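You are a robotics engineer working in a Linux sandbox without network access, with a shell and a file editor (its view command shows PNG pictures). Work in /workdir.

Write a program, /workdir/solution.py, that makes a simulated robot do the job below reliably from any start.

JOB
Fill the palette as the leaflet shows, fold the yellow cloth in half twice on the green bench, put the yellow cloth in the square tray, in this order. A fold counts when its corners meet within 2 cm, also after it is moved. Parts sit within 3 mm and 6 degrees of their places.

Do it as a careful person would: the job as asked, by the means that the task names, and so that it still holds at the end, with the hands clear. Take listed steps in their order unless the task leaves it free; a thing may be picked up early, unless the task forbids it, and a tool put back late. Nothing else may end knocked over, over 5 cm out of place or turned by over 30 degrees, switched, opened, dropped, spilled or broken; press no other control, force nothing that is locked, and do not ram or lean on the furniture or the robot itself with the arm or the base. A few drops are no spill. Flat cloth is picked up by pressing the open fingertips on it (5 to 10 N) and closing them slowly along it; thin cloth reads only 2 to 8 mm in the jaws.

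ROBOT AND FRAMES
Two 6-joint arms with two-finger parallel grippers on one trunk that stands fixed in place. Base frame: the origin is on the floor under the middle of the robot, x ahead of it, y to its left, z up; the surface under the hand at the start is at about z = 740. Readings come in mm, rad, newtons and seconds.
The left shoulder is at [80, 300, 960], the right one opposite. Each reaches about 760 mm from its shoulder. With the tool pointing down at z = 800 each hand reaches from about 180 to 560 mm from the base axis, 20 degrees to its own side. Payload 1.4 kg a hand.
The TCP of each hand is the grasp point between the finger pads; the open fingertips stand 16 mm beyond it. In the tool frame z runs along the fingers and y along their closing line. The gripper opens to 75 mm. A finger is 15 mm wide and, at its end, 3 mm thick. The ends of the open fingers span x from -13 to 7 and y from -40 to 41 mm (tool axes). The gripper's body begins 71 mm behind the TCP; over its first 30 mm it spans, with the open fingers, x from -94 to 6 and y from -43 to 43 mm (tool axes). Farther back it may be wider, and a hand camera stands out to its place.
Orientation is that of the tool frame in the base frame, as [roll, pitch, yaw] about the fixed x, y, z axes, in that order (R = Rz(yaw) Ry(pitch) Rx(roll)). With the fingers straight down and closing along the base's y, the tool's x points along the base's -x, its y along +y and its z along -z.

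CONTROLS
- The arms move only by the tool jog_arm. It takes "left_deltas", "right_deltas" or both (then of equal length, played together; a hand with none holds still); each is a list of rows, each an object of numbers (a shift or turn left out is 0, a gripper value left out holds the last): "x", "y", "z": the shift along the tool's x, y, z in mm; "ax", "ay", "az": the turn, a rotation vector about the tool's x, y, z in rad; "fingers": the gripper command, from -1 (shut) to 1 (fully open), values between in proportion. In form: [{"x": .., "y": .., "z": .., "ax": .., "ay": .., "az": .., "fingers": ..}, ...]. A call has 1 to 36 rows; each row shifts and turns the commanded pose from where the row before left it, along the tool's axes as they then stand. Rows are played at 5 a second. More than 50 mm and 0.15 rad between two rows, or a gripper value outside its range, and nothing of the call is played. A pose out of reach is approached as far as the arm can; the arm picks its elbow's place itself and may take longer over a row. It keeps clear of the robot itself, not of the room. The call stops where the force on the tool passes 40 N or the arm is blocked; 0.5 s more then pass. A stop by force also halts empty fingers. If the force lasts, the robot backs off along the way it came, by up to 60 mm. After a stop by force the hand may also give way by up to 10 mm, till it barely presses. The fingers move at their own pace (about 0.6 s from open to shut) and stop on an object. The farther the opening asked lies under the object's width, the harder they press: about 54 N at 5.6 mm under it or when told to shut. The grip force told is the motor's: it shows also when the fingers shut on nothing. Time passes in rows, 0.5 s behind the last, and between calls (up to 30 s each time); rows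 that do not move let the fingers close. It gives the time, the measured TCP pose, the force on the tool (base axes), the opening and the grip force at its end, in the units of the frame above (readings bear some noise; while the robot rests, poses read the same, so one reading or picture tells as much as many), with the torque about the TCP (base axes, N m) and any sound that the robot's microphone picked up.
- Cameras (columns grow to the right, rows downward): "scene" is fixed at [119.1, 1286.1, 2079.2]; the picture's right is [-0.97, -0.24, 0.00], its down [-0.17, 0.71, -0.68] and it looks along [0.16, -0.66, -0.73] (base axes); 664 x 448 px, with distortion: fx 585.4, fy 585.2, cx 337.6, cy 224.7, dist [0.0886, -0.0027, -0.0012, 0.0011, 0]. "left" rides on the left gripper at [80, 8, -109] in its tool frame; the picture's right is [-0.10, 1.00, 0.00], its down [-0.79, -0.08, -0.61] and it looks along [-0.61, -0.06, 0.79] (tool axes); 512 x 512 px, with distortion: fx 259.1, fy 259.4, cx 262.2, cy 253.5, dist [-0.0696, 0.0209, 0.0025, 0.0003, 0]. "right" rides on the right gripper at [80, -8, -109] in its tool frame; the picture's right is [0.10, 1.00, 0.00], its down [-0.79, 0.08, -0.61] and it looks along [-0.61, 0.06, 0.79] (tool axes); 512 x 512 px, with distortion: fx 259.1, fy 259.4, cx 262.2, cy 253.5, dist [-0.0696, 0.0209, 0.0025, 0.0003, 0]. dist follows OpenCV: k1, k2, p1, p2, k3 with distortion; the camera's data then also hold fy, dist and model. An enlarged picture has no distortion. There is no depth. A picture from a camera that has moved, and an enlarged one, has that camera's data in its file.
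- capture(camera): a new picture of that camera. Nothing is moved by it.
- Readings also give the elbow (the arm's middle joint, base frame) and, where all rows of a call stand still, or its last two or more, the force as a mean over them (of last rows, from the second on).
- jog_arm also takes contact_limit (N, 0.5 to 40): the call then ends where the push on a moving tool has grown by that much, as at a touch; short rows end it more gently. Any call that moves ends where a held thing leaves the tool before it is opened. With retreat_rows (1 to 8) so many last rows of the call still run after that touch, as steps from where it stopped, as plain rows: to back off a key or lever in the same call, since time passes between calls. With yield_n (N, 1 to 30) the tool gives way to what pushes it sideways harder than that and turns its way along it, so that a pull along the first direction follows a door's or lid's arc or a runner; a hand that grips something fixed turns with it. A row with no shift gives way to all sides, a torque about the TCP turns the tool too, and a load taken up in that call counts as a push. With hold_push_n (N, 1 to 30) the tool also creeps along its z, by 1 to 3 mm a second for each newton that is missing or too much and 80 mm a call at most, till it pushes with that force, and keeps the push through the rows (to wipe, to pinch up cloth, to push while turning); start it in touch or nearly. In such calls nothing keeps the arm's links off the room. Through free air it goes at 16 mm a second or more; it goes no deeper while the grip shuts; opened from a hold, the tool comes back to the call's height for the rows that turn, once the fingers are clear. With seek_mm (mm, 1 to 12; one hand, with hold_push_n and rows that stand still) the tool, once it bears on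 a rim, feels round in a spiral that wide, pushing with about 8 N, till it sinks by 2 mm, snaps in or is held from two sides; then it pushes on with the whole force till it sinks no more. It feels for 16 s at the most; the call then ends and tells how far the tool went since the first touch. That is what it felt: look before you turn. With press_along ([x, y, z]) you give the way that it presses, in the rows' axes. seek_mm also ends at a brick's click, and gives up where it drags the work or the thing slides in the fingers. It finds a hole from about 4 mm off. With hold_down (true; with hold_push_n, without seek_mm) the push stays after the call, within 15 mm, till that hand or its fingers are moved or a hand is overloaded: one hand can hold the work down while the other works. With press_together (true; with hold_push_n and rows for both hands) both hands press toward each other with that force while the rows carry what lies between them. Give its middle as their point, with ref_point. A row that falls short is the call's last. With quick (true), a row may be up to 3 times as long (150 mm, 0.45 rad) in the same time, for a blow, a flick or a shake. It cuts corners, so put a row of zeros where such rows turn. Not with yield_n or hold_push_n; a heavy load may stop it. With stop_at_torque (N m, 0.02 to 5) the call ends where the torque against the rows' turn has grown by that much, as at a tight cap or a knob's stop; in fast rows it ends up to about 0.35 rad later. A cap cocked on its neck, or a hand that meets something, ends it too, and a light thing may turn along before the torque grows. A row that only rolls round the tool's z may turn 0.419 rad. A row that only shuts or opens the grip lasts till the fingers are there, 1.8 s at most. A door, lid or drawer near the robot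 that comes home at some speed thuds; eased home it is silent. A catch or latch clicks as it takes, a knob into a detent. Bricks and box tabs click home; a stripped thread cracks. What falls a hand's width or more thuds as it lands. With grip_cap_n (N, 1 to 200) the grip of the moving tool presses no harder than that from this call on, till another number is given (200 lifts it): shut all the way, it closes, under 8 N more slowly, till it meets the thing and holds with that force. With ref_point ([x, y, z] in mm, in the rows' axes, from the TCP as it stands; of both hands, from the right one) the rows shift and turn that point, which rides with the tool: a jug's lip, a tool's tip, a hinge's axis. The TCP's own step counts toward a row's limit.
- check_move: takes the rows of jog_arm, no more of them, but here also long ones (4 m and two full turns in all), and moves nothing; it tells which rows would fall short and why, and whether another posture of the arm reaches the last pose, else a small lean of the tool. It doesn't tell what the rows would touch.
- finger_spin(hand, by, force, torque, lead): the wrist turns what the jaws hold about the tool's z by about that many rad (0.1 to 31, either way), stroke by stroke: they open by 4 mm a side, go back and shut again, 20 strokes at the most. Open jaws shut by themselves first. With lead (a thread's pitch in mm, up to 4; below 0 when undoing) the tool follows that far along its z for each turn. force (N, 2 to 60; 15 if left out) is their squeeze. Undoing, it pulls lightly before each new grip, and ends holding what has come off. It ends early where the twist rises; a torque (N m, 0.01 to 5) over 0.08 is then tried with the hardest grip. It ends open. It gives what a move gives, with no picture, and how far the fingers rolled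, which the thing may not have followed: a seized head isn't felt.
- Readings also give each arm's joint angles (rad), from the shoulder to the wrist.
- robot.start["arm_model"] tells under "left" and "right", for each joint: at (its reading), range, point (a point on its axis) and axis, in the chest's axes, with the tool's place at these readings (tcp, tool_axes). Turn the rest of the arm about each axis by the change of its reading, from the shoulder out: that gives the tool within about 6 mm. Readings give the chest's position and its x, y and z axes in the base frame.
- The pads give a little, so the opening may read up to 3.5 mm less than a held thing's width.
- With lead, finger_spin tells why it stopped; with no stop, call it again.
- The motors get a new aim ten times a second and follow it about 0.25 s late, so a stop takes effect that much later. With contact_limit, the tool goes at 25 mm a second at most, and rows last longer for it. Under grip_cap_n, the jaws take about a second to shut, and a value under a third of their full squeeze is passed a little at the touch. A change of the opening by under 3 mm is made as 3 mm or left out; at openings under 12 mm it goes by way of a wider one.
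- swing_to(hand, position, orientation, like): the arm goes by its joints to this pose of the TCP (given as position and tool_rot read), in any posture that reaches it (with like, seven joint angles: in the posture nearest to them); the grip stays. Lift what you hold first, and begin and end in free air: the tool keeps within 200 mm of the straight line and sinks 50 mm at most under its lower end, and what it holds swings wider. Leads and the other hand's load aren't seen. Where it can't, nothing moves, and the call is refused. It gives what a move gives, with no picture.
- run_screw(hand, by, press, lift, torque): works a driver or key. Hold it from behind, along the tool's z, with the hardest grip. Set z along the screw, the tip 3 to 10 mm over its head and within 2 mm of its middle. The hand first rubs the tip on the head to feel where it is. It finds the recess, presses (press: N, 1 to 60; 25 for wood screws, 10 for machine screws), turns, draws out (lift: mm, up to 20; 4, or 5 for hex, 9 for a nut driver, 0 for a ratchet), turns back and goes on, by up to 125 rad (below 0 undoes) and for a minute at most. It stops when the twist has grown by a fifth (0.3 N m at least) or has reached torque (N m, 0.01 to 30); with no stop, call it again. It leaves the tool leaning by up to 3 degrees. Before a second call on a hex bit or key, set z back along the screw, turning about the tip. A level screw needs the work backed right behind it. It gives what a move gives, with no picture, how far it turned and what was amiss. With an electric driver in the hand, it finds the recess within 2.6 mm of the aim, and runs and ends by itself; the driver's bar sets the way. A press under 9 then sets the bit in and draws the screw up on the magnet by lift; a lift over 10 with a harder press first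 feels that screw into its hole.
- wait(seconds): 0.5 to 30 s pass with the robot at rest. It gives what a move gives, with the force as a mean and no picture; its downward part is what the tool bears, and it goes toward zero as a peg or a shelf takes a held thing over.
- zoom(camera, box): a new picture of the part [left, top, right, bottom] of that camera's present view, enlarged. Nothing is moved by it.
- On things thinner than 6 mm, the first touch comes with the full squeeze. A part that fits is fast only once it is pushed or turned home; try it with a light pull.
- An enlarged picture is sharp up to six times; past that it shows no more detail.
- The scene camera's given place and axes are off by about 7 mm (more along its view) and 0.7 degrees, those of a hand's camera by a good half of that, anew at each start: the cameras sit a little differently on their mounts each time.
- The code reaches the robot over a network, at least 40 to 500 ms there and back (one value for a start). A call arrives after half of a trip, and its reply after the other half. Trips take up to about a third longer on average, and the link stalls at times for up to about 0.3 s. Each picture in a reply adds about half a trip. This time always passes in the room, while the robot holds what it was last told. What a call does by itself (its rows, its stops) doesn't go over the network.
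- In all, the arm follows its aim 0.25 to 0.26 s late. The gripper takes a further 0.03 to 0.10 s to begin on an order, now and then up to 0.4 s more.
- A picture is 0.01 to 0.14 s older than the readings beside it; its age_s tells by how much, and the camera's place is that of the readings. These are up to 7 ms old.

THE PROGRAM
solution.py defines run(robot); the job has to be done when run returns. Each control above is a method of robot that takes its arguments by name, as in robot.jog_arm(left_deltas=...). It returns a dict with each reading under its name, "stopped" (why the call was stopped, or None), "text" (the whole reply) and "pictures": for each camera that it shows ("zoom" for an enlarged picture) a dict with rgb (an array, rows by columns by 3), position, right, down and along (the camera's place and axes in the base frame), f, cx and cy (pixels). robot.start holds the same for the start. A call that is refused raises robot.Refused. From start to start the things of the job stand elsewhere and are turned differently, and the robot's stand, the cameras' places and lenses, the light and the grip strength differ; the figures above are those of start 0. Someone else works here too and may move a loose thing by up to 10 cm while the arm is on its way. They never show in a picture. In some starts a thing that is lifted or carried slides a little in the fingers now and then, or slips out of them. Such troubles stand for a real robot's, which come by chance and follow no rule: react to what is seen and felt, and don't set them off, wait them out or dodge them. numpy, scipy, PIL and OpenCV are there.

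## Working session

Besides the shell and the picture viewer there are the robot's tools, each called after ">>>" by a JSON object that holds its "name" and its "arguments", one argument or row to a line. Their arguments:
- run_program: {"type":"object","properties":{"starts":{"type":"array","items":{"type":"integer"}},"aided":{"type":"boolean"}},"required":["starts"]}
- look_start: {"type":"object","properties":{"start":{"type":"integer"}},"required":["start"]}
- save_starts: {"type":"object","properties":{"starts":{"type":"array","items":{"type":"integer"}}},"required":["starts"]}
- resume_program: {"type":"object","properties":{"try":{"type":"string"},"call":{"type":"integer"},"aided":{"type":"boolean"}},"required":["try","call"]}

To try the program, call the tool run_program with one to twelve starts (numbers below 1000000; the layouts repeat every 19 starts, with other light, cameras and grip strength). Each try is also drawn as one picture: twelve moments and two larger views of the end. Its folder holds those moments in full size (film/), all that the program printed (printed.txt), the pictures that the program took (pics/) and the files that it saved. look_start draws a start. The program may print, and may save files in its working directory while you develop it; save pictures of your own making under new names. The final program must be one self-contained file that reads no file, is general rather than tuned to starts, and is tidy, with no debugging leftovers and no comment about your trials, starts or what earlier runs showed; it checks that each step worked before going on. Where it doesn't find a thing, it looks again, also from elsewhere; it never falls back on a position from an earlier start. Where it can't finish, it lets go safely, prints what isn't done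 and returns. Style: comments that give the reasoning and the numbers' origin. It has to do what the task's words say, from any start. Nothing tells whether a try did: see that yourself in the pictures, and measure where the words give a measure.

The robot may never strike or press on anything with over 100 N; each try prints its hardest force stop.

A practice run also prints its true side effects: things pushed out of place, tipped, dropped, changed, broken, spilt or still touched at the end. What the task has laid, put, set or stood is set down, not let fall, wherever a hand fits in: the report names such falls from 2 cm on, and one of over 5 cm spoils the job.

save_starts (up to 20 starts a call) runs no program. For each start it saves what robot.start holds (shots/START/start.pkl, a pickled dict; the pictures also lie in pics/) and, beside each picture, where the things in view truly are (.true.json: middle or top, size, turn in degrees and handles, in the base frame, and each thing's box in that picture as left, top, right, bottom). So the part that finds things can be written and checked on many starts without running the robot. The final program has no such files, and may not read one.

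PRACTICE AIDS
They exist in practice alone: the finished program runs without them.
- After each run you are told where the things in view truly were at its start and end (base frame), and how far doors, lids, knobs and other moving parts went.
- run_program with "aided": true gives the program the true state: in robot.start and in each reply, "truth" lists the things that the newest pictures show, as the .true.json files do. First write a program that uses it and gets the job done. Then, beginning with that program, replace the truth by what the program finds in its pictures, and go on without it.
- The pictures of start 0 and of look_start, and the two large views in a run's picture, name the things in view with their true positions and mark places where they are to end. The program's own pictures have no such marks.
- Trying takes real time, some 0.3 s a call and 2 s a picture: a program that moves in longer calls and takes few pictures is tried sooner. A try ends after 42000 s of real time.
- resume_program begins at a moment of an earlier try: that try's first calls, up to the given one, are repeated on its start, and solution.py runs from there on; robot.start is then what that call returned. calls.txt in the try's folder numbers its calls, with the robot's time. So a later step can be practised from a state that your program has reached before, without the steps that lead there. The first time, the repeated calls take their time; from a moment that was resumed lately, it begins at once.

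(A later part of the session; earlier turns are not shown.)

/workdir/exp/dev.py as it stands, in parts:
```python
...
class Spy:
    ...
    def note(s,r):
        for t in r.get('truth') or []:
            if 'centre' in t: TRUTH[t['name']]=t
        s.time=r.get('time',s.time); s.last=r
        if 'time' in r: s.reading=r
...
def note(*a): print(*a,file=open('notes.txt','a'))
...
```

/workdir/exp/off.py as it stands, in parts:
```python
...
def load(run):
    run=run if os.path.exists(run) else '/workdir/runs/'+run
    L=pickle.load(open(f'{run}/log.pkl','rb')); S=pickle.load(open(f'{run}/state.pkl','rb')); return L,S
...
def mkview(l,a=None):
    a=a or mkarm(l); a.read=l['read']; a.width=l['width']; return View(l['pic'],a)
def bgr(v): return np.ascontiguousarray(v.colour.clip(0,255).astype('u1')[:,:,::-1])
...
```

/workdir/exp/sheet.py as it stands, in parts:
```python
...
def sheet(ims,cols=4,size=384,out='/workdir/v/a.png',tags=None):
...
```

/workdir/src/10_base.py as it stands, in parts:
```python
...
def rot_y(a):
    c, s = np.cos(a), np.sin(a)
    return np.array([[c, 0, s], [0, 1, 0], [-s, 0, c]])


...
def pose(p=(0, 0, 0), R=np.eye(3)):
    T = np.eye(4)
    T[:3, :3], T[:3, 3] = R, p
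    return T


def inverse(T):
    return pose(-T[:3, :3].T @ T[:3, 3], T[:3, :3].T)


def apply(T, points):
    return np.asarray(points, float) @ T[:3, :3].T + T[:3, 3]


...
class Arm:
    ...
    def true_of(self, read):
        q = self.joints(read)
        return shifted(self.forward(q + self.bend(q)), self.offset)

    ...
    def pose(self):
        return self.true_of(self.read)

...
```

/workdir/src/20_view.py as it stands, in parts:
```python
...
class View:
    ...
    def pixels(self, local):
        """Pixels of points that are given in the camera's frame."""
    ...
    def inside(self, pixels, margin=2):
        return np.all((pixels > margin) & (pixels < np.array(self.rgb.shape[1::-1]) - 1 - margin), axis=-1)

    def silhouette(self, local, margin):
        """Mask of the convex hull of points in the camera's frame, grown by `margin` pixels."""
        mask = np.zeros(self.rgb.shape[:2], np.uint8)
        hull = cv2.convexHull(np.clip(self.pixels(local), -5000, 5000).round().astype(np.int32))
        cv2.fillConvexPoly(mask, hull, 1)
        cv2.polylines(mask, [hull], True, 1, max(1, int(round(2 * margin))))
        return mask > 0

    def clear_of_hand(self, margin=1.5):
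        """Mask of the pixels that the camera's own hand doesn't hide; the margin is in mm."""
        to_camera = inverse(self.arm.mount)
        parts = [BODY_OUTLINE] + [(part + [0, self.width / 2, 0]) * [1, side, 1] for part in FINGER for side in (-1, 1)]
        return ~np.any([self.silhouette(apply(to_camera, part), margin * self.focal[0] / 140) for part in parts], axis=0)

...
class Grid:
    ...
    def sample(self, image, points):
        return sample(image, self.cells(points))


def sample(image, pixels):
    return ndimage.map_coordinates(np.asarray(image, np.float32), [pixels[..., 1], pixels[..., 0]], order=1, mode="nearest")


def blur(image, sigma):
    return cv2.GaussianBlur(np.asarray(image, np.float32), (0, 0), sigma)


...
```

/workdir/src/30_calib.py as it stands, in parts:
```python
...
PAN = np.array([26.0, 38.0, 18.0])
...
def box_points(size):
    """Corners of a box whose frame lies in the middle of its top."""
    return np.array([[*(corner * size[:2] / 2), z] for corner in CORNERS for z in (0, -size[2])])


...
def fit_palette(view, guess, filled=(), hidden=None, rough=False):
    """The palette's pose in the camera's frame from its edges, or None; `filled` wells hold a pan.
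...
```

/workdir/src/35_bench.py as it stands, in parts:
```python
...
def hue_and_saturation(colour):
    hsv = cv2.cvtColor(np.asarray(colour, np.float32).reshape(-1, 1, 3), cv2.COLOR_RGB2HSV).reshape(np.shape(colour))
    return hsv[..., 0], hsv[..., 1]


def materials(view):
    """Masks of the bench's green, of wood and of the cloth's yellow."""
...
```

```bash
cd /workdir; cat src/45_fill.py; cat exp/dev.py exp/e10.py exp/off.py exp/show.py
```

```text
# ------------------------------------------------------------------ filling the palette

GRIP_DEPTH = 8.0    # of the fingertips under a pan's top; a seated pan stands 10 mm proud
CARRY = BENCH + 58  # with the fingertips this high, a held pan just clears the others
SLOPE = 0.14        # of a pan as it enters its well: its low corner lies 3.6 mm or more under the others
ROLL = 1.1          # turned this far, a pan topples onto its next face (from 0.97 rad on)


def finger_points(opening):
    """Points on the last 26 mm of both fingers, in tool axes (see FINGER)."""
    return np.array([[x, side * (opening / 2 + y), 16 - back] for side in (-1, 1) for back in (0, 8, 16, 26)
                     for x in np.linspace(-4 - 0.8 * back, 6, 4) for y in (0, 2.5 + 0.15 * back)])


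def nearest_twin(T, to):
    """Of the poses in which a pan looks the same, or its bare shell does, the nearest to another."""
    twins = [T @ pose(MIDDLE, turn) @ pose(-MIDDLE) for turn in (np.eye(3), rot_z(np.pi), rot_x(np.pi), rot_y(np.pi))]
    return max(twins, key=lambda twin: np.trace(twin[:3, :3].T @ to[:3, :3]))


def sits(T, seat_pose):
    """Whether a pan is in its place: the job allows 3 mm and 6 degrees."""
    miss = inverse(seat_pose) @ nearest_twin(T, seat_pose)
    return T[2, 2] > 0 and norm(miss[:3, 3]) < 3 and norm(rot_vector(miss[:3, :3])) < 5 * DEG


class Filler:
    """Brings the pans into their wells with the left hand."""

    def __init__(self, rig, palette):
        self.rig, self.arm, self.palette = rig, rig.left, palette
        self.bench, self.seated, self.loose = None, [], []
        self.held = None    # the held pan's pose in the tool's frame
        self.origin = None  # where it was taken from

    # ---- planning

    def gap(self, T, opening, own):
        """How far the fingers are from the other pans and the cloth at a pose; 0 where the hand can't go."""
        fingers = apply(T, finger_points(opening))
        local = apply(inverse(self.palette), fingers)
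        floor = np.where(within(local[:, 0], local[:, 1], PALETTE_HALF), PALETTE_TOP - 2.5, BENCH + 1.5)
        if np.any(fingers[:, 2] < floor) or not self.bench.allows(self.arm, T):
            return 0.0
        others = [pan for pan in self.loose if pan is not own] + [Pan(seat(self.palette, colour)) for colour in self.seated]
        to_cloth = self.bench.grid.sample(self.bench.to_cloth, fingers[fingers[:, 2] < BENCH + 25]).min(initial=20)
        return min([to_cloth] + [pan.gap(fingers) for pan in others if norm(pan.middle - T[:3, 3]) < 90])

    def grips(self, pan, most_lean):
        """Ways to pinch a pan by two opposite faces: (cost, the tool's pose in the pan's frame, the axis pinched)."""
        for lean in np.arange(-0.55, 0.66, 0.05):
            # A leant fingertip reaches deeper with one of its corners, which lie 5 mm off its middle.
            depth = GRIP_DEPTH - 5 * abs(np.sin(lean)) if pan.upright else min(PAN[pan.standing] / 2, 13)
            tips = pan.middle + pan.up * (PAN[pan.standing] / 2 - depth)
            for axis in {0, 1, 2} - {pan.standing} if abs(lean) < most_lean else ():
                for across in (pan.pose[:3, axis], -pan.pose[:3, axis]):
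                    T = on_tips(tips, np.column_stack([np.cross(pan.up, across), across, -pan.up]) @ rot_y(lean))
                    gap = self.gap(T, PAN[axis] + 10, pan)
                    if gap > 1 and self.arm.slack(shifted(T, pan.up * 30)) > 0.03:
                        yield abs(lean) + self.strain(T, gap), inverse(pan.pose) @ T, axis

    def strain(self, T, gap):
        return 0.1 * max(0, 6 - gap) + 2 * max(0, 0.2 - self.arm.slack(T))

    def best_move(self, pan, goals, most_lean):
        """The cheapest (grip, axis, goal) that takes a pan to one of goals(axis), or None."""
        moves = []
        for cost, grip, axis in self.grips(pan, most_lean):
            for extra, goal in goals(axis):
                gap = min(self.gap(goal @ grip, PAN[axis] + more, pan) for more in (0, 5))
                if gap > 3 and self.arm.slack(shifted(goal @ grip, UP * 25)) > 0.03:
                    moves.append((cost + extra + self.strain(goal @ grip, gap), grip, axis, goal))
        return min(moves, key=lambda move: move[0])[1:] if moves else None

    def free_spot(self, pan):
        """A bare place on the bench where the arm can take a pan from all sides."""
        points = self.bench.grid.points(BENCH)
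        room = depth_inside(self.bench.bare, self.bench.grid.cell)
        for other in self.loose:
            if other is not pan:
                room = np.minimum(room, norm(points - other.middle) - 20)
        score = np.minimum(room, 70) - 0.3 * np.abs(norm(points[..., :2] - self.arm.base[:2]) - 350) - 0.02 * norm(points - pan.middle)
        score[points[..., 0] < 270] = -np.inf
        return points[np.unravel_index(score.argmax(), score.shape)]

    def resting_goals(self, pan, axis, spot):
        """Poses to set a pan down at a spot: as it lies, or, better, rolled toward having its paint up."""
        across = pan.pose[:3, axis]
        levelled = np.column_stack([across, np.cross(pan.up, across), pan.up]).T @ pan.pose[:3, :3]
        turns = [(0.0 if pan.upright else 3.0, levelled)]
        if not pan.upright and axis != 2:
            turns += [(0.0, rot_x(roll) @ levelled) for roll in (ROLL, -ROLL) if (rot_x(roll) @ levelled)[2, 2] > levelled[2, 2] + 0.4]
        # With the jaws closing toward the shoulder, the wrist is free to lean far to either side.
        for cost, R in turns:
            for yaw in heading(spot - self.arm.base) + np.array([0, np.pi]):
                T = pose(spot, rot_z(yaw) @ R) @ pose(-MIDDLE)
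                yield cost, shifted(T, UP * (BENCH + 0.5 - apply(T, box_points(PAN))[:, 2].min()))

    # ---- looking

    def sight(self, expected, painted=True, span=75):
        """The pose of a pan that lies about as expected, or None."""
        view = zoom_on(self.rig, self.arm, expected[:3, 3], span)
        T = follow_paint(view, expected) if painted else None
        if T is None:
            pans = pans_in(view, expected[:3, 3], 14) or [white_shell(view, apply(expected, MIDDLE)) if expected[2, 2] < 0.75 else None]
            T = pans[0].pose if pans[0] else None
        return None if T is None else nearest_twin(T, expected)

    def sight_seat(self, colour, pan):
        """Where a picture from close above shows a colour's seat, with a pan hiding part of the palette."""
        filled = [WELL_COLOURS.index(each) for each in self.seated]
        view = zoom_on(self.rig, self.arm, seat(self.palette, colour)[:3, 3] + 30 * self.arm.pose[:3, 0], 210)
        seen = fit_palette(view, self.palette, filled, view.silhouette(apply(inverse(view.pose) @ pan, box_points(PAN)), 6))
        if seen is None:
            raise Disturbed("the palette isn't where it was")
        self.palette = lying_flat(view.pose @ seen, PALETTE_TOP)
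        return seat(view.pose @ seen, colour)

    def check_palette(self):
        """Finds the palette anew and notes which pans sit in it; gives those that lie on it otherwise."""
        rig, arm = self.rig, self.arm
        filled = [WELL_COLOURS.index(each) for each in self.seated]
        for distance, turn in ((260, 0.0), (340, 0.7), (400, -0.7)):
            hover(rig, self.bench, arm, self.palette[:3, 3], distance, turn)
            view = rig.look(arm)
            seen = search_palette(view, filled, self.palette)
            if seen is not None:
                break
        else:
            raise Disturbed("the palette is nowhere to be seen")
        self.palette = lying_flat(view.pose @ seen, PALETTE_TOP)
        hover(rig, self.bench, arm, apply(self.palette, WELLS.mean(0)), 250, 0.0)
        view = rig.look(arm)
        seen = fit_palette(view, self.palette, filled)
        palette, pans = self.palette if seen is None else view.pose @ seen, []
        for x in (-60, 8, 70):
            pans += [pan for pan in pans_in(zoom_on(rig, arm, apply(palette, [x, 0, 0]), 150))
                     if all(norm(pan.middle - other.middle) > 15 for other in pans)]
        homes = {colour: pan for colour in STEPS for pan in pans if pan.hue == hue_of(colour) and sits(pan.pose, seat(palette, colour))}
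        self.seated = [colour for colour in STEPS if colour in homes]
        return [pan for pan in pans if pan not in homes.values() and within(*apply(inverse(palette), pan.middle)[:2], PALETTE_HALF)]

    def take_stock(self, on_palette):
        """Finds all loose pans; where some are missing, it looks from other sides and under the cloth."""
        for turn, lift in ((0.0, 20), (0.9, 170), (-0.9, None)):
            self.bench = survey(self.rig, self.palette)
            count = len(STEPS) - len(self.seated)
            self.loose = on_palette + loose_pans(self.rig, self.bench, count - len(on_palette), turn)
            note('stock', len(self.loose), self.rig.robot.time, self.rig.robot.calls, *['\n   ' + s for s in pan_errs(self.loose)])
            if len(self.loose) >= count or lift is None:
                return
            draw_cloth_aside(self.rig, self.bench, lift)

    # ---- moving

    def travel(self, T, **options):
        self.rig.move(self.arm, above(self.arm, CARRY), above(self.arm, CARRY, T), T, **options)

    def pick(self, pan, grip, width):
        rig, arm, T = self.rig, self.arm, pan.pose
        self.travel(shifted(T @ grip, pan.up * 24), opening=width + (10 if pan.upright else 24))
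        for _ in range(3):
            T = self.sight(T, pan.hue is not None)
            if T is None:
                raise Disturbed("a pan isn't where it was")
            if norm((T @ grip)[:3, 3] + pan.up * 24 - arm.pose[:3, 3]) < 7:
                break
            rig.move(arm, shifted(T @ grip, pan.up * 24))
        # The picture tells the pan's place and heading better than its slope.
        T = pose(T[:3, 3], rot(pan.up * (rot_vector(T[:3, :3] @ pan.pose[:3, :3].T) @ pan.up)) @ pan.pose[:3, :3])
        rig.move(arm, shifted(T @ grip, pan.up * 14), opening=width + 10)
        rig.settle({arm: shifted(T @ grip, pan.up * 14)}, 1.2, 2)
        rig.move(arm, T @ grip, step=7)
        rig.settle({arm: T @ grip}, 1.0, 2)
        held = inverse(arm.pose) @ T
        rig.fingers([arm], 0)
        if abs(arm.width - width + 1.5) > 3.5:  # the pads give by about 1.5 mm
            raise Disturbed("the jaws didn't close on a pan")
        self.held, self.origin = held, T
        self.loose.remove(pan)
        rig.move(arm, shifted(arm.pose, pan.up * 12), step=12)

    def set_down(self, goal):
        rig, arm = self.rig, self.arm
        self.travel(shifted(goal, UP * 8) @ inverse(self.held))
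        rig.move(arm, goal @ inverse(self.held), step=4)
        self.let_go(14)

    def let_go(self, more):
        self.held = None
        self.rig.fingers([self.arm], min(JAW, self.arm.width + 1.5 + more))
        self.rig.move(self.arm, above(self.arm, tips_of(self.arm.pose)[2] + 26, self.arm.pose), step=13)

    def insert(self, colour, goal):
        """The joints' friction leaves 1 mm of error, more than a well's play. So the pan goes in corner
        first, 2.5 mm clear of the walls, slides against them and is set straight there."""
        rig, arm = self.rig, self.arm

        def tool(corner, slope, outward, height):
            pivot = at_height(corner * PAN[:2] / 2, -PAN[2])
            turn = rot(slope * np.array([-corner[1], corner[0], 0]))
            return goal @ pose(pivot + at_height(corner * outward, height), turn) @ pose(-pivot) @ inverse(self.held)

        for attempt in range(4):
            self.travel(shifted(goal, UP * (WELL_DEPTH + 13)) @ inverse(self.held))
            T = self.sight(arm.pose @ self.held, span=60)
            if T is None:
                raise Disturbed("the pan doesn't show in the fingers")
            self.held, goal = inverse(arm.pose) @ T, nearest_twin(self.sight_seat(colour, T), goal)
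            corners = sorted(CORNERS, key=lambda corner: -arm.slack(tool(corner, SLOPE, 0, 0)))
            corner = corners[attempt]
            start = tool(corner, SLOPE, -2.5, WELL_DEPTH + 3)
            rig.move(arm, start, step=10)
            rig.settle({arm: start}, 0.9, 2)
            stages = [(SLOPE, -2.5, WELL_DEPTH - 4), (SLOPE, 2, WELL_DEPTH - 4.5), (SLOPE / 2, 2, WELL_DEPTH - 5.5), (0, 1.5, 0), (0, 0, -2.5)]
            rig.play({arm: [tool(corner, *stage) for stage in stages]}, step=2.5, loaded=True)
            # Fingertips that hold the pan low meet the palette first; the pan then drops the rest.
            short = (arm.pose @ self.held)[2, 3] - goal[2, 3]
            tips = apply(arm.pose, finger_points(arm.width))[:, 2].min() - (goal[2, 3] - PAN[2] + WELL_DEPTH)
            note('  down', corner, 'held', self.held[:3, 3], apply(inverse(goal), (arm.pose @ self.held)[:3, 3]), round(tips, 1), arm.force)
            if short < 4 or (tips < 1.5 and short < 6):
                break
        else:
            raise Disturbed("a pan doesn't go into its well")
        self.let_go(5)
        T = self.sight(goal)
        if T is None or not sits(T, self.sight_seat(colour, T)):
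            raise Disturbed("a pan doesn't sit in its well")
        self.seated.append(colour)

    def recover(self):
        """Frees the hand: a pan that is still in it goes back to where it was."""
        if self.held is not None and self.arm.width > 12:
            try:
                self.set_down(self.origin)
            except Disturbed:
                pass
        self.let_go(10)

    # ---- the steps

    def shift(self, pan):
        """Sets a pan down where it is easy to reach, and turns its paint up if it can."""
        spot = self.free_spot(pan)
        move = self.best_move(pan, lambda axis: self.resting_goals(pan, axis, spot), 0.7)
        if move is None:
            if self.bench.grid.sample(self.bench.to_cloth, pan.middle[None])[0] < 45:
                draw_cloth_aside(self.rig, self.bench, 20)
            raise Disturbed("the hand can't get at a pan")
        grip, axis, goal = move
        note('shift', pan.hue, pan.middle, 'to', spot, 'axis', axis, 'up', round(pan.pose[2, 2], 2), round(goal[2, 2], 2), 'lean', round(np.arccos(-(pan.pose @ grip)[2, 2] * .99999) / DEG), round(np.arccos(-(goal @ grip)[2, 2] * .99999) / DEG), 'call', self.rig.robot.calls)
        self.pick(pan, grip, PAN[axis])
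        self.set_down(goal)
        self.loose += pans_at(self.rig, self.bench, spot + UP * 20, self.loose)

    def advance(self):
        """Puts the next pan into its well, or does what has to be done for that."""
        colour = next(colour for colour in STEPS if colour not in self.seated)
        pans = sorted((pan for pan in self.loose if pan.hue == hue_of(colour)), key=lambda pan: -pan.shade)
        # Orange is about 1.1 times as bright as the rim beside it, brown 0.65 times.
        if colour == "orange" and len(pans) == 1 and pans[0].shade < 0.85 and "brown" not in self.seated:
            pans = []
        pans = pans or [pan for pan in self.loose if pan.hue is None]
        if not pans:
            raise Disturbed(f"the {colour} pan is missing")
        pan, goal = pans[0], seat(self.palette, colour)
        # Between the rows of wells the fingers have 26 mm, between neighbours in a row only 8.
        seats = lambda axis: [(0.3 * (axis == 0), goal @ pose(R=rot_z(turn))) for turn in (0, np.pi)]
        move = self.best_move(pan, seats, 0.37) if pan.upright else None
        if move is None:
            return self.shift(pan)
        grip, axis, goal = move
        TAG[0] = colour; note('place', colour, pan.middle, 'axis', axis, 'lean', round(np.arccos(-grip[2, 2] * .99999) / DEG), 't', self.rig.robot.time, 'call', self.rig.robot.calls)
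        self.pick(pan, grip, PAN[axis])
        self.insert(colour, goal)

    def fill(self):
        trouble = None
        for attempt in range(8):
            try:
                if attempt:
                    self.recover()
                TAG[0] = 'stock'; self.take_stock(self.check_palette() if self.bench else [])
                for _ in range(2 * len(STEPS)):
                    if len(self.seated) < len(STEPS):
                        self.advance()
                TAG[0] = 'check'; self.check_palette()
                if len(self.seated) == len(STEPS):
                    return
                note('TROUBLE check', self.seated)
            except Disturbed as error:
                trouble = error
                note('TROUBLE', error, self.rig.robot.calls, len(LOG))
        raise GiveUp(str(trouble))


# ---- dev helpers
import pickle,time,os,traceback
np.set_printoptions(precision=1,suppress=True,linewidth=200)
LOG=[]; TAG=['']; TRUTH={}
class Spy:
    def __init__(s,robot): s.r=robot; s.start=robot.start; s.Refused=robot.Refused; s.time=robot.start.get('time',0); s.note(robot.start); s.last=robot.start
    def note(s,r):
        for t in r.get('truth') or []:
            if 'centre' in t: TRUTH[t['name']]=t
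        s.time=r.get('time',s.time); s.last=r
        if 'time' in r: s.reading=r
    def __getattr__(s,n):
        f=getattr(s.r,n)
        def g(**k):
            s.calls=s.__dict__.get('calls',0)+1
            r=f(**k); s.note(r)
            odd=[x for x in r if len(x)>22 and 'joint' not in x and 'times' not in x]
            if odd or r.get('stopped'): note('  call',s.calls,n,r.get('stopped'),[(x,r[x]) for x in odd])
            return r
        return g
_look=Rig.look
def look(self,arm,box=None):
    v=_look(self,arm,box)
    LOG.append(dict(cam=arm.name,tag=TAG[0],pic=dict(rgb=v.rgb,f=v.focal[0],fy=v.focal[1],cx=v.centre[0],cy=v.centre[1],dist=v.dist),read=v.read,width=v.width,errors=arm.errors.copy(),given=arm.given_mount,wb=arm.white_balance,
        truth={k:dict(t) for k,t in TRUTH.items()},time=self.robot.time,call=self.robot.__dict__.get('calls',0),poses={a.name:a.pose for a in self.arms},widths={a.name:a.width for a in self.arms}))
    v.index=len(LOG)-1
    return v
Rig.look=look
def save(**k): pickle.dump(LOG,open('log.pkl','wb')); pickle.dump(k,open('state.pkl','wb'))
def true_pose(name):
    t=TRUTH[name]; return pose(t['centre'],rot_z(t['yaw']*DEG))
START=int(os.path.basename(os.getcwd()).split('start')[-1].split('_')[0]) if 'start' in os.path.basename(os.getcwd()) else -1
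def setup(robot,fresh=False):
    "rig with the calibration cached for this start"
    robot=Spy(robot); f=f'/workdir/cal/{START}.pkl'
    if os.path.exists(f) and not fresh:
        c=pickle.load(open(f,'rb'))
        if 'left' not in robot.start.get('pictures',{}) or 'right' not in robot.start['pictures']:
            robot.start=dict(robot.wait(seconds=.5)); robot.start['pictures']={n:dict(p,rgb=np.zeros((512,512,3),'u1')) for n,p in c['pics'].items()}
        rig=Rig(robot)
        for a in rig.arms: a.given_mount=c[a.name]['given']; a.set_errors(c[a.name]['errors']); a.white_balance=c[a.name]['wb']
        return rig,c['pal']
    rig=Rig(robot); TAG[0]='cal'; pal=calibrate(rig)
    pics={n:{k:v for k,v in robot.start['pictures'][n].items() if k!='rgb'} for n in ('left','right')}
    c={a.name:dict(given=a.given_mount,errors=a.errors,wb=a.white_balance) for a in rig.arms}|dict(pal=pal,pics=pics)
    pickle.dump(c,open('cal.pkl','wb'))
    try: pickle.dump(c,open(f,'wb'))
    except Exception as e: print('cannot cache',e)
    return rig,pal
def scene(rig,box=None,tag=None):
    p=(rig.robot.capture(camera='scene')['pictures']['scene'] if box is None else rig.robot.zoom(camera='scene',box=box)['pictures']['zoom'])
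    LOG.append(dict(cam='scene',tag=tag or TAG[0],pic=p,truth={k:dict(t) for k,t in TRUTH.items()},time=rig.robot.time,call=rig.robot.calls))
def scene_at(rig,p,size=500,tag=None):
    c=rig.robot.start['pictures'].get('scene') or pickle.load(open(f'/workdir/shots/{START}/start.pkl','rb'))['pictures']['scene']
    q=apply(inverse(camera_pose(c)),p); u=q[:2]/q[2]*c['f']+[c['cx'],c['cy']]; h=size/2/q[2]*c['f']
    u=np.clip(u,h,[664-h,448-h]); scene(rig,[int(u[0]-h),int(u[1]-h),int(u[0]+h),int(u[1]+h)],tag)
def own(): return np.array(TRUTH['yellow cloth']['own_corners'])
def run(robot):
    t0=time.time(); rig=None
    try:
        rig,pal=setup(robot); main(rig,pal)
    except Exception as e:
        tb=traceback.extract_tb(e.__traceback__); print('EXC',repr(e)[:150],[(f.name,f.lineno) for f in tb][1:])
    finally:
        save(**STATE); print('real',round(time.time()-t0),rig and rig.robot.time)
STATE={}
def note(*a): print(*a,file=open('notes.txt','a'))
def pan_errs(pans):
    o=[]
    for p in pans:
        tn=min([k for k in TRUTH if 'paint' in k],key=lambda k:norm(p.middle-TRUTH[k]['centre'])); u=TRUTH[tn]
        o.append(f"{p.hue}/{tn.split()[0]} {p.middle-u['centre']} {np.arccos(p.pose[2,2])/DEG:.0f}/{u['tilt']} {p.shade:.2f}")
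    return o
def main(rig,pal):
    F=Filler(rig,pal); STATE['pal']=pal
    F.fill(); print(len(F.seated),'seated at call',rig.robot.calls)
    TAG[0]='cloth'; b=survey(rig,F.palette); mid=b.grid.points(BENCH)[b.cloth].mean(0); STATE['pal2']=F.palette
    for arm in rig.arms:
        rig.move(rig.other(arm),parked(rig.other(arm)))
        for turn in (0,1.3*-arm.side):
            if hover(rig,b,arm,mid,400,turn): zoom_on(rig,arm,mid,400)
"offline helpers"
import sys,glob,os
sys.path.insert(0,'/workdir/exp'); from sheet import sheet
for f in sorted(glob.glob('/workdir/src/[1-8]*.py')): exec(compile(open(f).read(),f,'exec'))
import pickle,time
np.set_printoptions(precision=1,suppress=True,linewidth=200)
def load(run):
    run=run if os.path.exists(run) else '/workdir/runs/'+run
    L=pickle.load(open(f'{run}/log.pkl','rb')); S=pickle.load(open(f'{run}/state.pkl','rb')); return L,S
_st=pickle.load(open('/workdir/shots/0/start.pkl','rb'))
def mkarm(l):
    a=Arm(l['cam'],_st); a.given_mount=l['given']; e=np.r_[l['errors'],np.zeros(len(USUAL_ERRORS)-len(l['errors']))]; a.set_errors(e); a.white_balance=l['wb']; return a
def mkview(l,a=None):
    a=a or mkarm(l); a.read=l['read']; a.width=l['width']; return View(l['pic'],a)
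def bgr(v): return np.ascontiguousarray(v.colour.clip(0,255).astype('u1')[:,:,::-1])
def truth_pose(t): return pose(t['centre'],rot_z(t['yaw']*DEG))
import sys,glob,pickle
sys.path.insert(0,'/workdir/exp'); from sheet import sheet
# show.py RUNNO "ids" cols size [starts]
ims=[];tags=[]
for r in sorted(glob.glob(f'/workdir/runs/{int(sys.argv[1]):03d}_*')):
    if len(sys.argv)>5 and r.split('start')[-1] not in sys.argv[5].split(','): continue
    L=pickle.load(open(r+'/log.pkl','rb')); n=len(L)
    for i in eval(sys.argv[2]):
        if -n<=i<n: ims.append(L[i]['pic']['rgb'][:,:,::-1]); tags.append(f"s{r.split('start')[-1]} {i%n} {L[i]['cam'][0]} {L[i]['tag']}")
sheet(ims,int(sys.argv[3]),int(sys.argv[4]),tags=tags)
```

```bash
cd /workdir; python3 - <<'E'
import re
s=open('exp/dev.py').read()
s=s.replace("""            r=f(**k); s.note(r)
""","""            if s.time-s.start.get('time',0)>LIMIT[0] or time.time()-T0>LIMIT[2]: raise KeyboardInterrupt('watchdog time')
            if TROUBLES[0]>LIMIT[1]: raise KeyboardInterrupt('watchdog troubles')
            r=f(**k); s.note(r)
""")
s=s.replace("LOG=[]; TAG=['']; TRUTH={}","LOG=[]; TAG=['']; TRUTH={}; LIMIT=[900,3,3000]; TROUBLES=[0]; T0=time.time()")
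s=s.replace("    except Exception as e:\n        tb=","    except (Exception,KeyboardInterrupt) as e:\n        tb=")
s=s.replace("def note(*a): print(*a,file=open('notes.txt','a'))","def note(*a):\n    TROUBLES[0]+=str(a[0]).startswith('TROUBLE'); print(*a,file=open('notes.txt','a'))")
open('exp/dev.py','w').write(s)
E
nproc; for s in 1 15; do echo == $s; grep -v '^   [a-zN]' runs/017_start$s/notes.txt | cut -c1-170 | head -40; done
```

```text
2
== 1
stock 7 161.5 90 
aside left [382.  96. 740.] [112.  -66.1   0. ]
stock 8 231.9 141 
place orange [430.2 286.3 756.4] axis 1 lean 0 t 231.9 call 141
  down [1. 1.] held [ 0.7 -0.3  7.2] [-0.6  0.6 -0.1] 0.6 [-0.3 -0.9  6.5]
place yellow [484.3 323.5 756.5] axis 1 lean 0 t 258.1 call 165
  down [1. 1.] held [ 1.6 -0.3  7.5] [ 0.8 -1.2 -0.2] 1.1 [-1.  -0.2  3.4]
place purple [429.4 476.7 756.4] axis 1 lean 0 t 282.3 call 186
  down [1. 1.] held [-0.2 -0.3  7. ] [-0.6  0.7  0.1] 0.9 [ 0.1 -1.2  4. ]
place red [593.8 409.4 746.4] axis 1 lean 11 t 307.9 call 209
TROUBLE a pan isn't where it was 214 62
stock 5 356.4 251 
place red [569.1 321.8 745.8] axis 1 lean 6 t 356.4 call 251
  down [-1.  1.] held [-1.8 -0.3  3.3] [-0.7  2.7  4.1] 0.6 [-0.3  1.3  7.9]
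place green [419.4 409.1 756.8] axis 1 lean 0 t 384.0 call 274
  down [ 1. -1.] held [ 1.7 -0.2  6.9] [-1.   0.3  7.2] 7.5 [-0.5  0.5 12.2]
  down [-1. -1.] held [ 1.7 -0.2  6.9] [ 1.  -1.6  0.7] 1.2 [-0.3  1.7  4.4]
place blue [493.6 196.8 747.3] axis 1 lean 0 t 414.0 call 299
  down [ 1. -1.] held [-1.2 -0.3  6.6] [ 1.1 -2.2  1.8] 2.3 [1.4 1.9 2.9]
place black [384.7 204.6 748.3] axis 1 lean 0 t 437.5 call 322
  down [1. 1.] held [ 2.1 -0.3  7.6] [-1.1 -0.4  0.2] 1.7 [-0.3 -1.4  4.1]
place brown [503.1 479.7 757.7] axis 1 lean 0 t 463.7 call 346
  down [1. 1.] held [-0.  -0.4  6.3] [-1.3  0.   1.3] 0.9 [-0.6 -1.5  5.3]
TROUBLE check ['orange', 'yellow', 'purple', 'red', 'green', 'blue', 'brown']
stock 0 540.5 412
aside left [556.  51. 740.] [-128.7   18.3    0. ]
stock 0 615.4 443
aside left [439.  72. 740.] [99.9 -3.3  0. ]
stock 0 675.5 485
TROUBLE the black pan is missing 485 147
stock 1 718.1 524 
aside left [445.  66. 740.] [ 60.3 -35.6   0. ]
  call 530 jog_arm stopped in row 11 (left hand): the held thing left the tool; the commanded pose is now the measured one [('stopped in row 11 (left hand)', 'the held th
stock 1 784.8 564 
aside left [607.  57. 740.] [-69.6  -7.6   0. ]
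  call 572 jog_arm stopped in row 12 (left hand): the held thing left the tool; the commanded pose is now the measured one [('stopped in row 12 (left hand)', 'the held th
stock 1 849.5 608 
place yellow [338.6 450.2 754.4] axis 1 lean 0 t 849.5 call 608
  down [-1. -1.] held [ 2.1 -0.4  8.1] [ 2.  -1.7 -0.7] 0.9 [ 0.5 -0.9  2.1]
TROUBLE the black pan is missing 630 191
== 15
stock 7 187.8 88 
aside left [379. 126. 740.] [112.  -66.1   0. ]
stock 8 278.4 138 
place orange [351.7 209.8 748.3] axis 1 lean 0 t 278.4 call 138
  down [ 1. -1.] held [-0.4  0.3  7.4] [-0.2 -1.2  0.1] 1.4 [0.2 1.3 6.1]
place yellow [489.8 412.3 755.3] axis 1 lean 11 t 305.8 call 158
  down [1. 1.] held [2.8 0.3 7.7] [-0.7 -0.9  2.1] 2.3 [-0.5  0.6  2.2]
place purple [395.4 479.6 758.9] axis 1 lean 0 t 340.8 call 182
  down [1. 1.] held [1.2 0.3 6.5] [-1.2  1.1  1.1] 1.4 [-1.1 -2.2  7.5]
place red [450.4 351.5 757.3] axis 1 lean 0 t 372.6 call 205
  down [1. 1.] held [-0.5  0.2  7. ] [0.4 1.3 0.7] 1.3 [-0.4 -3.   7. ]
place green [403.2 287.5 756.8] axis 1 lean 0 t 403.3 call 227
  down [ 1. -1.] held [0.5 0.3 6.3] [ 0.6 -1.2  1.3] 1.3 [-1.   1.5  7.4]
place blue [476.8 279.9 756.5] axis 1 lean 0 t 432.0 call 247
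  down [ 1. -1.] held [-2.   0.3  4.5] [ 0.4 -1.7  3.1] 1.3 [-1.2  0.3  8.8]
place black [380.4 351.8 756.9] axis 1 lean 0 t 464.5 call 270
TROUBLE the palette isn't where it was 281 81
stock 2 541.8 318 
place black [379.7 350.9 757.4] axis 1 lean 0 t 541.8 call 318
  down [1. 1.] held [0.5 0.3 7.1] [0.3 1.7 1. ] 1.8 [ 0.8 -2.8  9.9]
place brown [464.  476.  758.4] axis 1 lean 0 t 571.2 call 338
  down [-1.  1.] held [0.1 0.2 7.5] [-0.1 -0.1  0.6] 2.1 [-0.6  1.8  5. ]
TROUBLE check ['orange', 'yellow', 'purple', 'red', 'green', 'blue', 'brown']
stock 0 687.1 416
aside left [490.  48. 740.] [-128.7   18.3    0. ]
stock 0 771.5 450
aside left [358.  57. 740.] [124.8 -36.3   0. ]
stock 0 830.2 478
TROUBLE the black pan is missing 478 146
stock 0 887.4 511
aside right [499.  36. 740.] [  36.9 -124.7    0. ]
stock 0 969.4 544
aside right [532. -93. 740.] [ 51.2 -85.9   0. ]
stock 0 1045.5 571
TROUBLE the black pan is missing 571 176
stock 0 1087.0 599
aside right [ 544. -183.  740.] [  36.9 -124.7    0. ]
stock 0 1153.5 628
aside right [ 595. -303.  740.] [-65.6 -24.6   0. ]
stock 0 1234.5 661
```

```bash
cd /workdir; cat exp/sheet.py; python3 - <<'E'
import pickle
for s in (1,15):
    L=pickle.load(open(f'runs/017_start{s}/log.pkl','rb'))
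    print(s,[i for i,l in enumerate(L) if l['tag']=='check'])
E
```

```text
import sys,pickle,cv2,numpy as np
def sheet(ims,cols=4,size=384,out='/workdir/v/a.png',tags=None):
    o=[]
    for k,i in enumerate(ims):
        s=size/max(i.shape[:2]); r=cv2.resize(i,None,fx=s,fy=s,interpolation=cv2.INTER_AREA if s<1 else cv2.INTER_CUBIC)
        c=np.zeros((size,size,3),np.uint8); c[:min(size,r.shape[0]),:min(size,r.shape[1])]=r[:size,:size]
        if tags: cv2.putText(c,str(tags[k]),(3,14),0,.45,(0,0,0),3); cv2.putText(c,str(tags[k]),(3,14),0,.45,(255,255,255),1)
        o.append(c)
    while len(o)%cols: o.append(np.zeros_like(o[0]))
    cv2.imwrite(out,np.vstack([np.hstack(o[i:i+cols]) for i in range(0,len(o),cols)]))
if __name__=='__main__':
    L=pickle.load(open(f'/workdir/runs/{sys.argv[1]}/log.pkl','rb'))
    ids=eval(sys.argv[2]) if len(sys.argv)>2 else range(len(L))
    sheet([L[i]['pic']['rgb'][:,:,::-1] for i in ids],int(sys.argv[3]) if len(sys.argv)>3 else 4,int(sys.argv[4]) if len(sys.argv)>4 else 384,tags=[f"{i} {L[i]['cam']} {L[i]['tag']}" for i in ids])
1 [106, 107, 108, 109, 110]
15 [105, 106, 107, 108, 109]
```

```bash
cd /workdir; python3 - <<'E'
exec(open('exp/off.py').read())
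ims=[];tags=[]
for s,ids in ((1,[107,108,109,62-1]),(15,[106,107,108,80]),(5,[78]),(6,[64]),(3,[60]),(10,[113])):
    L,S=load(f'017_start{s}')
    for i in ids: ims.append(L[i]['pic']['rgb'][:,:,::-1]); tags.append(f's{s} {i} {L[i]["tag"]}')
sheet(ims,4,400,tags=tags)
E
```

```text
(no output)
```

View /workdir/v/a.png

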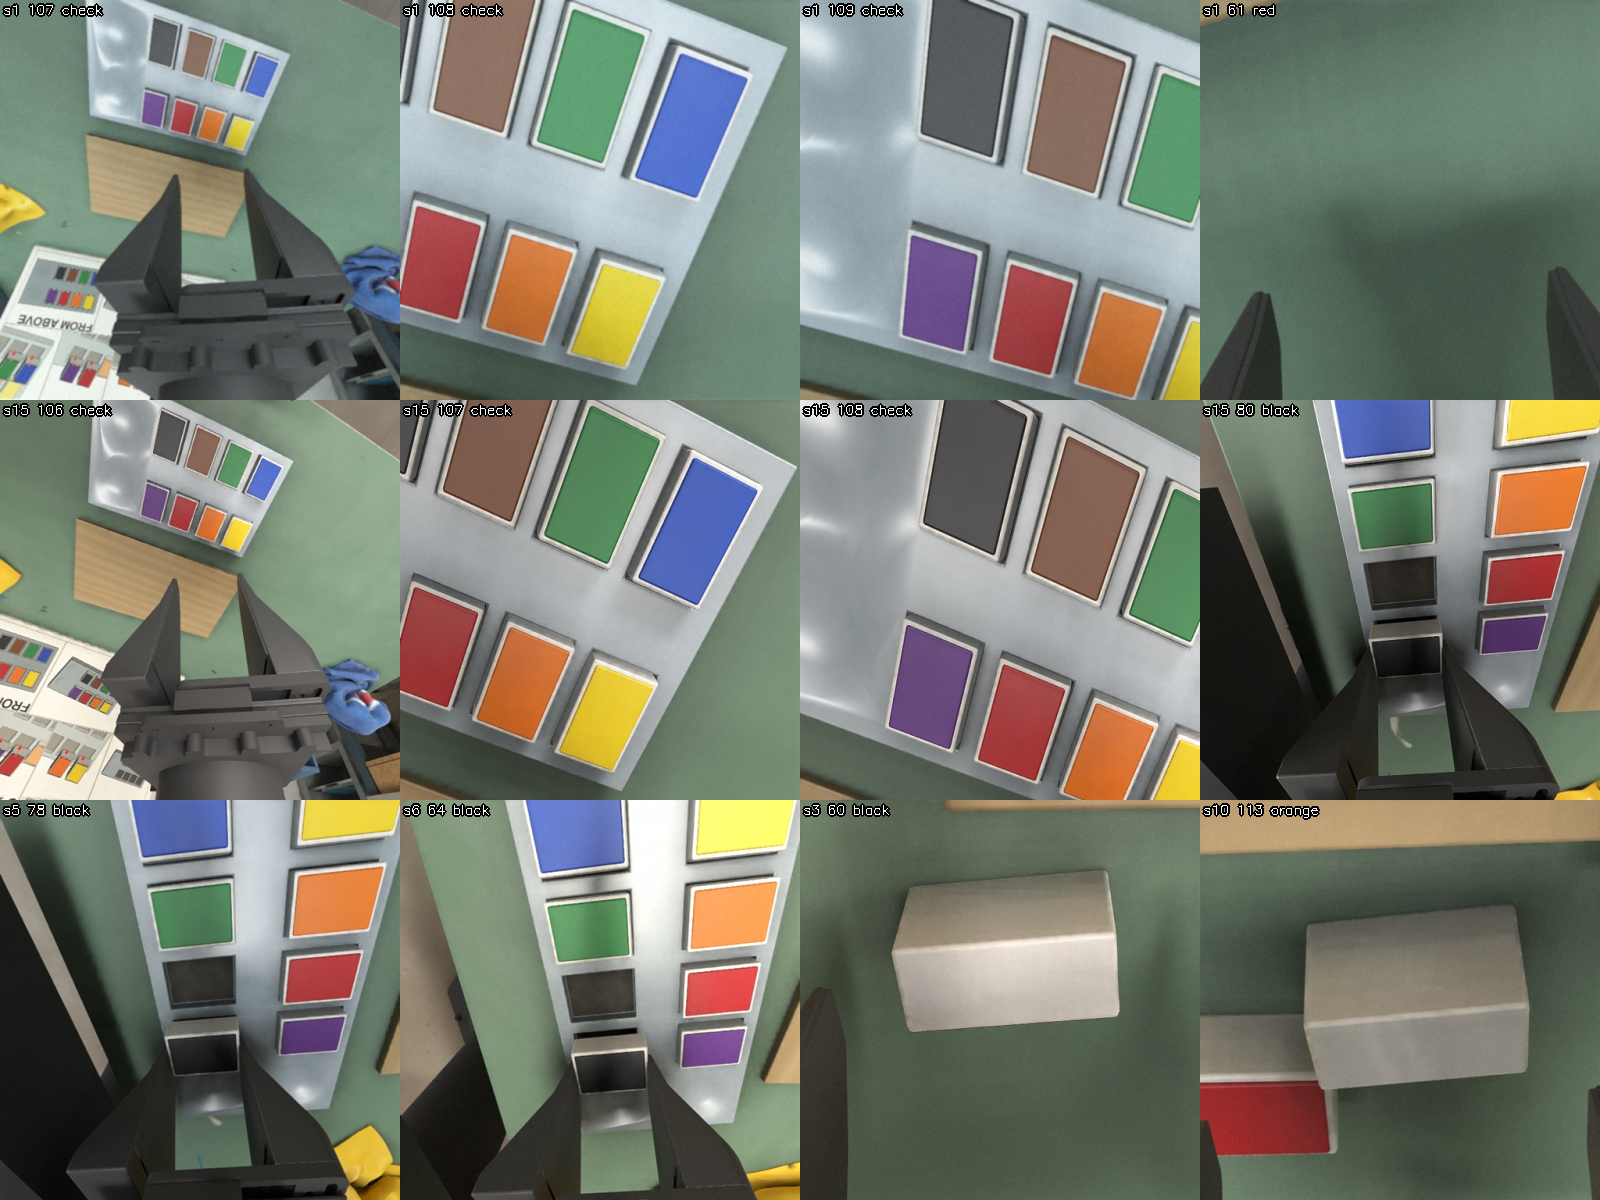

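```bash
cd /workdir; cat > exp/an20.py <<'E'
exec(open('/workdir/exp/off.py').read())
ims=[]
_fe=fit_edges
def fit_edges(view,image,T,points,normals,reaches,least_rise,usable=None,prior=None):
    T2,found=_fe(view,image,T,points,normals,reaches,least_rise,usable,prior)
    px=view.pixels(apply(T2,points)); op=view.inside(px)&(sample(usable,px)>.99)
    im=bgr(view); im[~usable]//=2
    for p,f,o in zip(px,found,op):
        if o: cv2.circle(im,tuple(p.round().astype(int)),2,(0,255,0) if f else (0,0,255),-1)
    ims.append(im); print(found.sum(),op.sum(),(inverse(T)@T2)[:3,3])
    return T2,found
for s,i in ((15,80),(5,78),(6,64)):
    L,S=load(f'017_start{s}'); l=L[i]; v=mkview(l)
    tn=[k for k in l['truth'] if 'palette' in k][0]; t=l['truth'][tn]
    pal=S['pal']; print(pal[:3,3],t['centre'])
    pan=v.arm.true_of(v.read)@pose([0,0,7],rot_y(np.pi))
    fit_palette(v,pal,[0,1,2,3,4,5],v.silhouette(apply(inverse(v.pose)@pan,box_points(PAN)),6))
for s,i in ((3,60),(10,113),(3,77)):
    L,S=load(f'017_start{s}'); l=L[i]; v=mkview(l)
    colour=blur(v.colour,.8); g,w,y=materials(v); h,sa=hue_and_saturation(colour)
    ground=g|w|y
    pale = v.clear_of_hand() & ~ndimage.binary_opening(ground, iterations=2) & (sa < 0.2)
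    im=bgr(v); im[pale,2]=255; ims.append(im)
    print(h[200,250],sa[200,250],h[150,250],sa[150,250],h[350,250],sa[350,250])
sheet(ims,3,500)
E
python3 exp/an20.py
```

```text
[253.3 377.6 755.9] [254.0, 374.0, 748.0]
100 103 [ 1.8  0.6 -0.6]
[253.8 340.4 756. ] [253.0, 338.0, 748.0]
88 97 [ 1.8 -0.7  0.2]
[310.3 322.7 756.1] [308.0, 319.0, 748.0]
106 107 [ 1.9 -1.3 -0.2]
29.948622 0.11158782 37.634834 0.21602456 99.451 0.19584844
42.04985 0.19572973 51.654255 0.13722588 36.054825 0.13129148
30.169125 0.10916421 37.50522 0.21956338 101.800446 0.17119308
```

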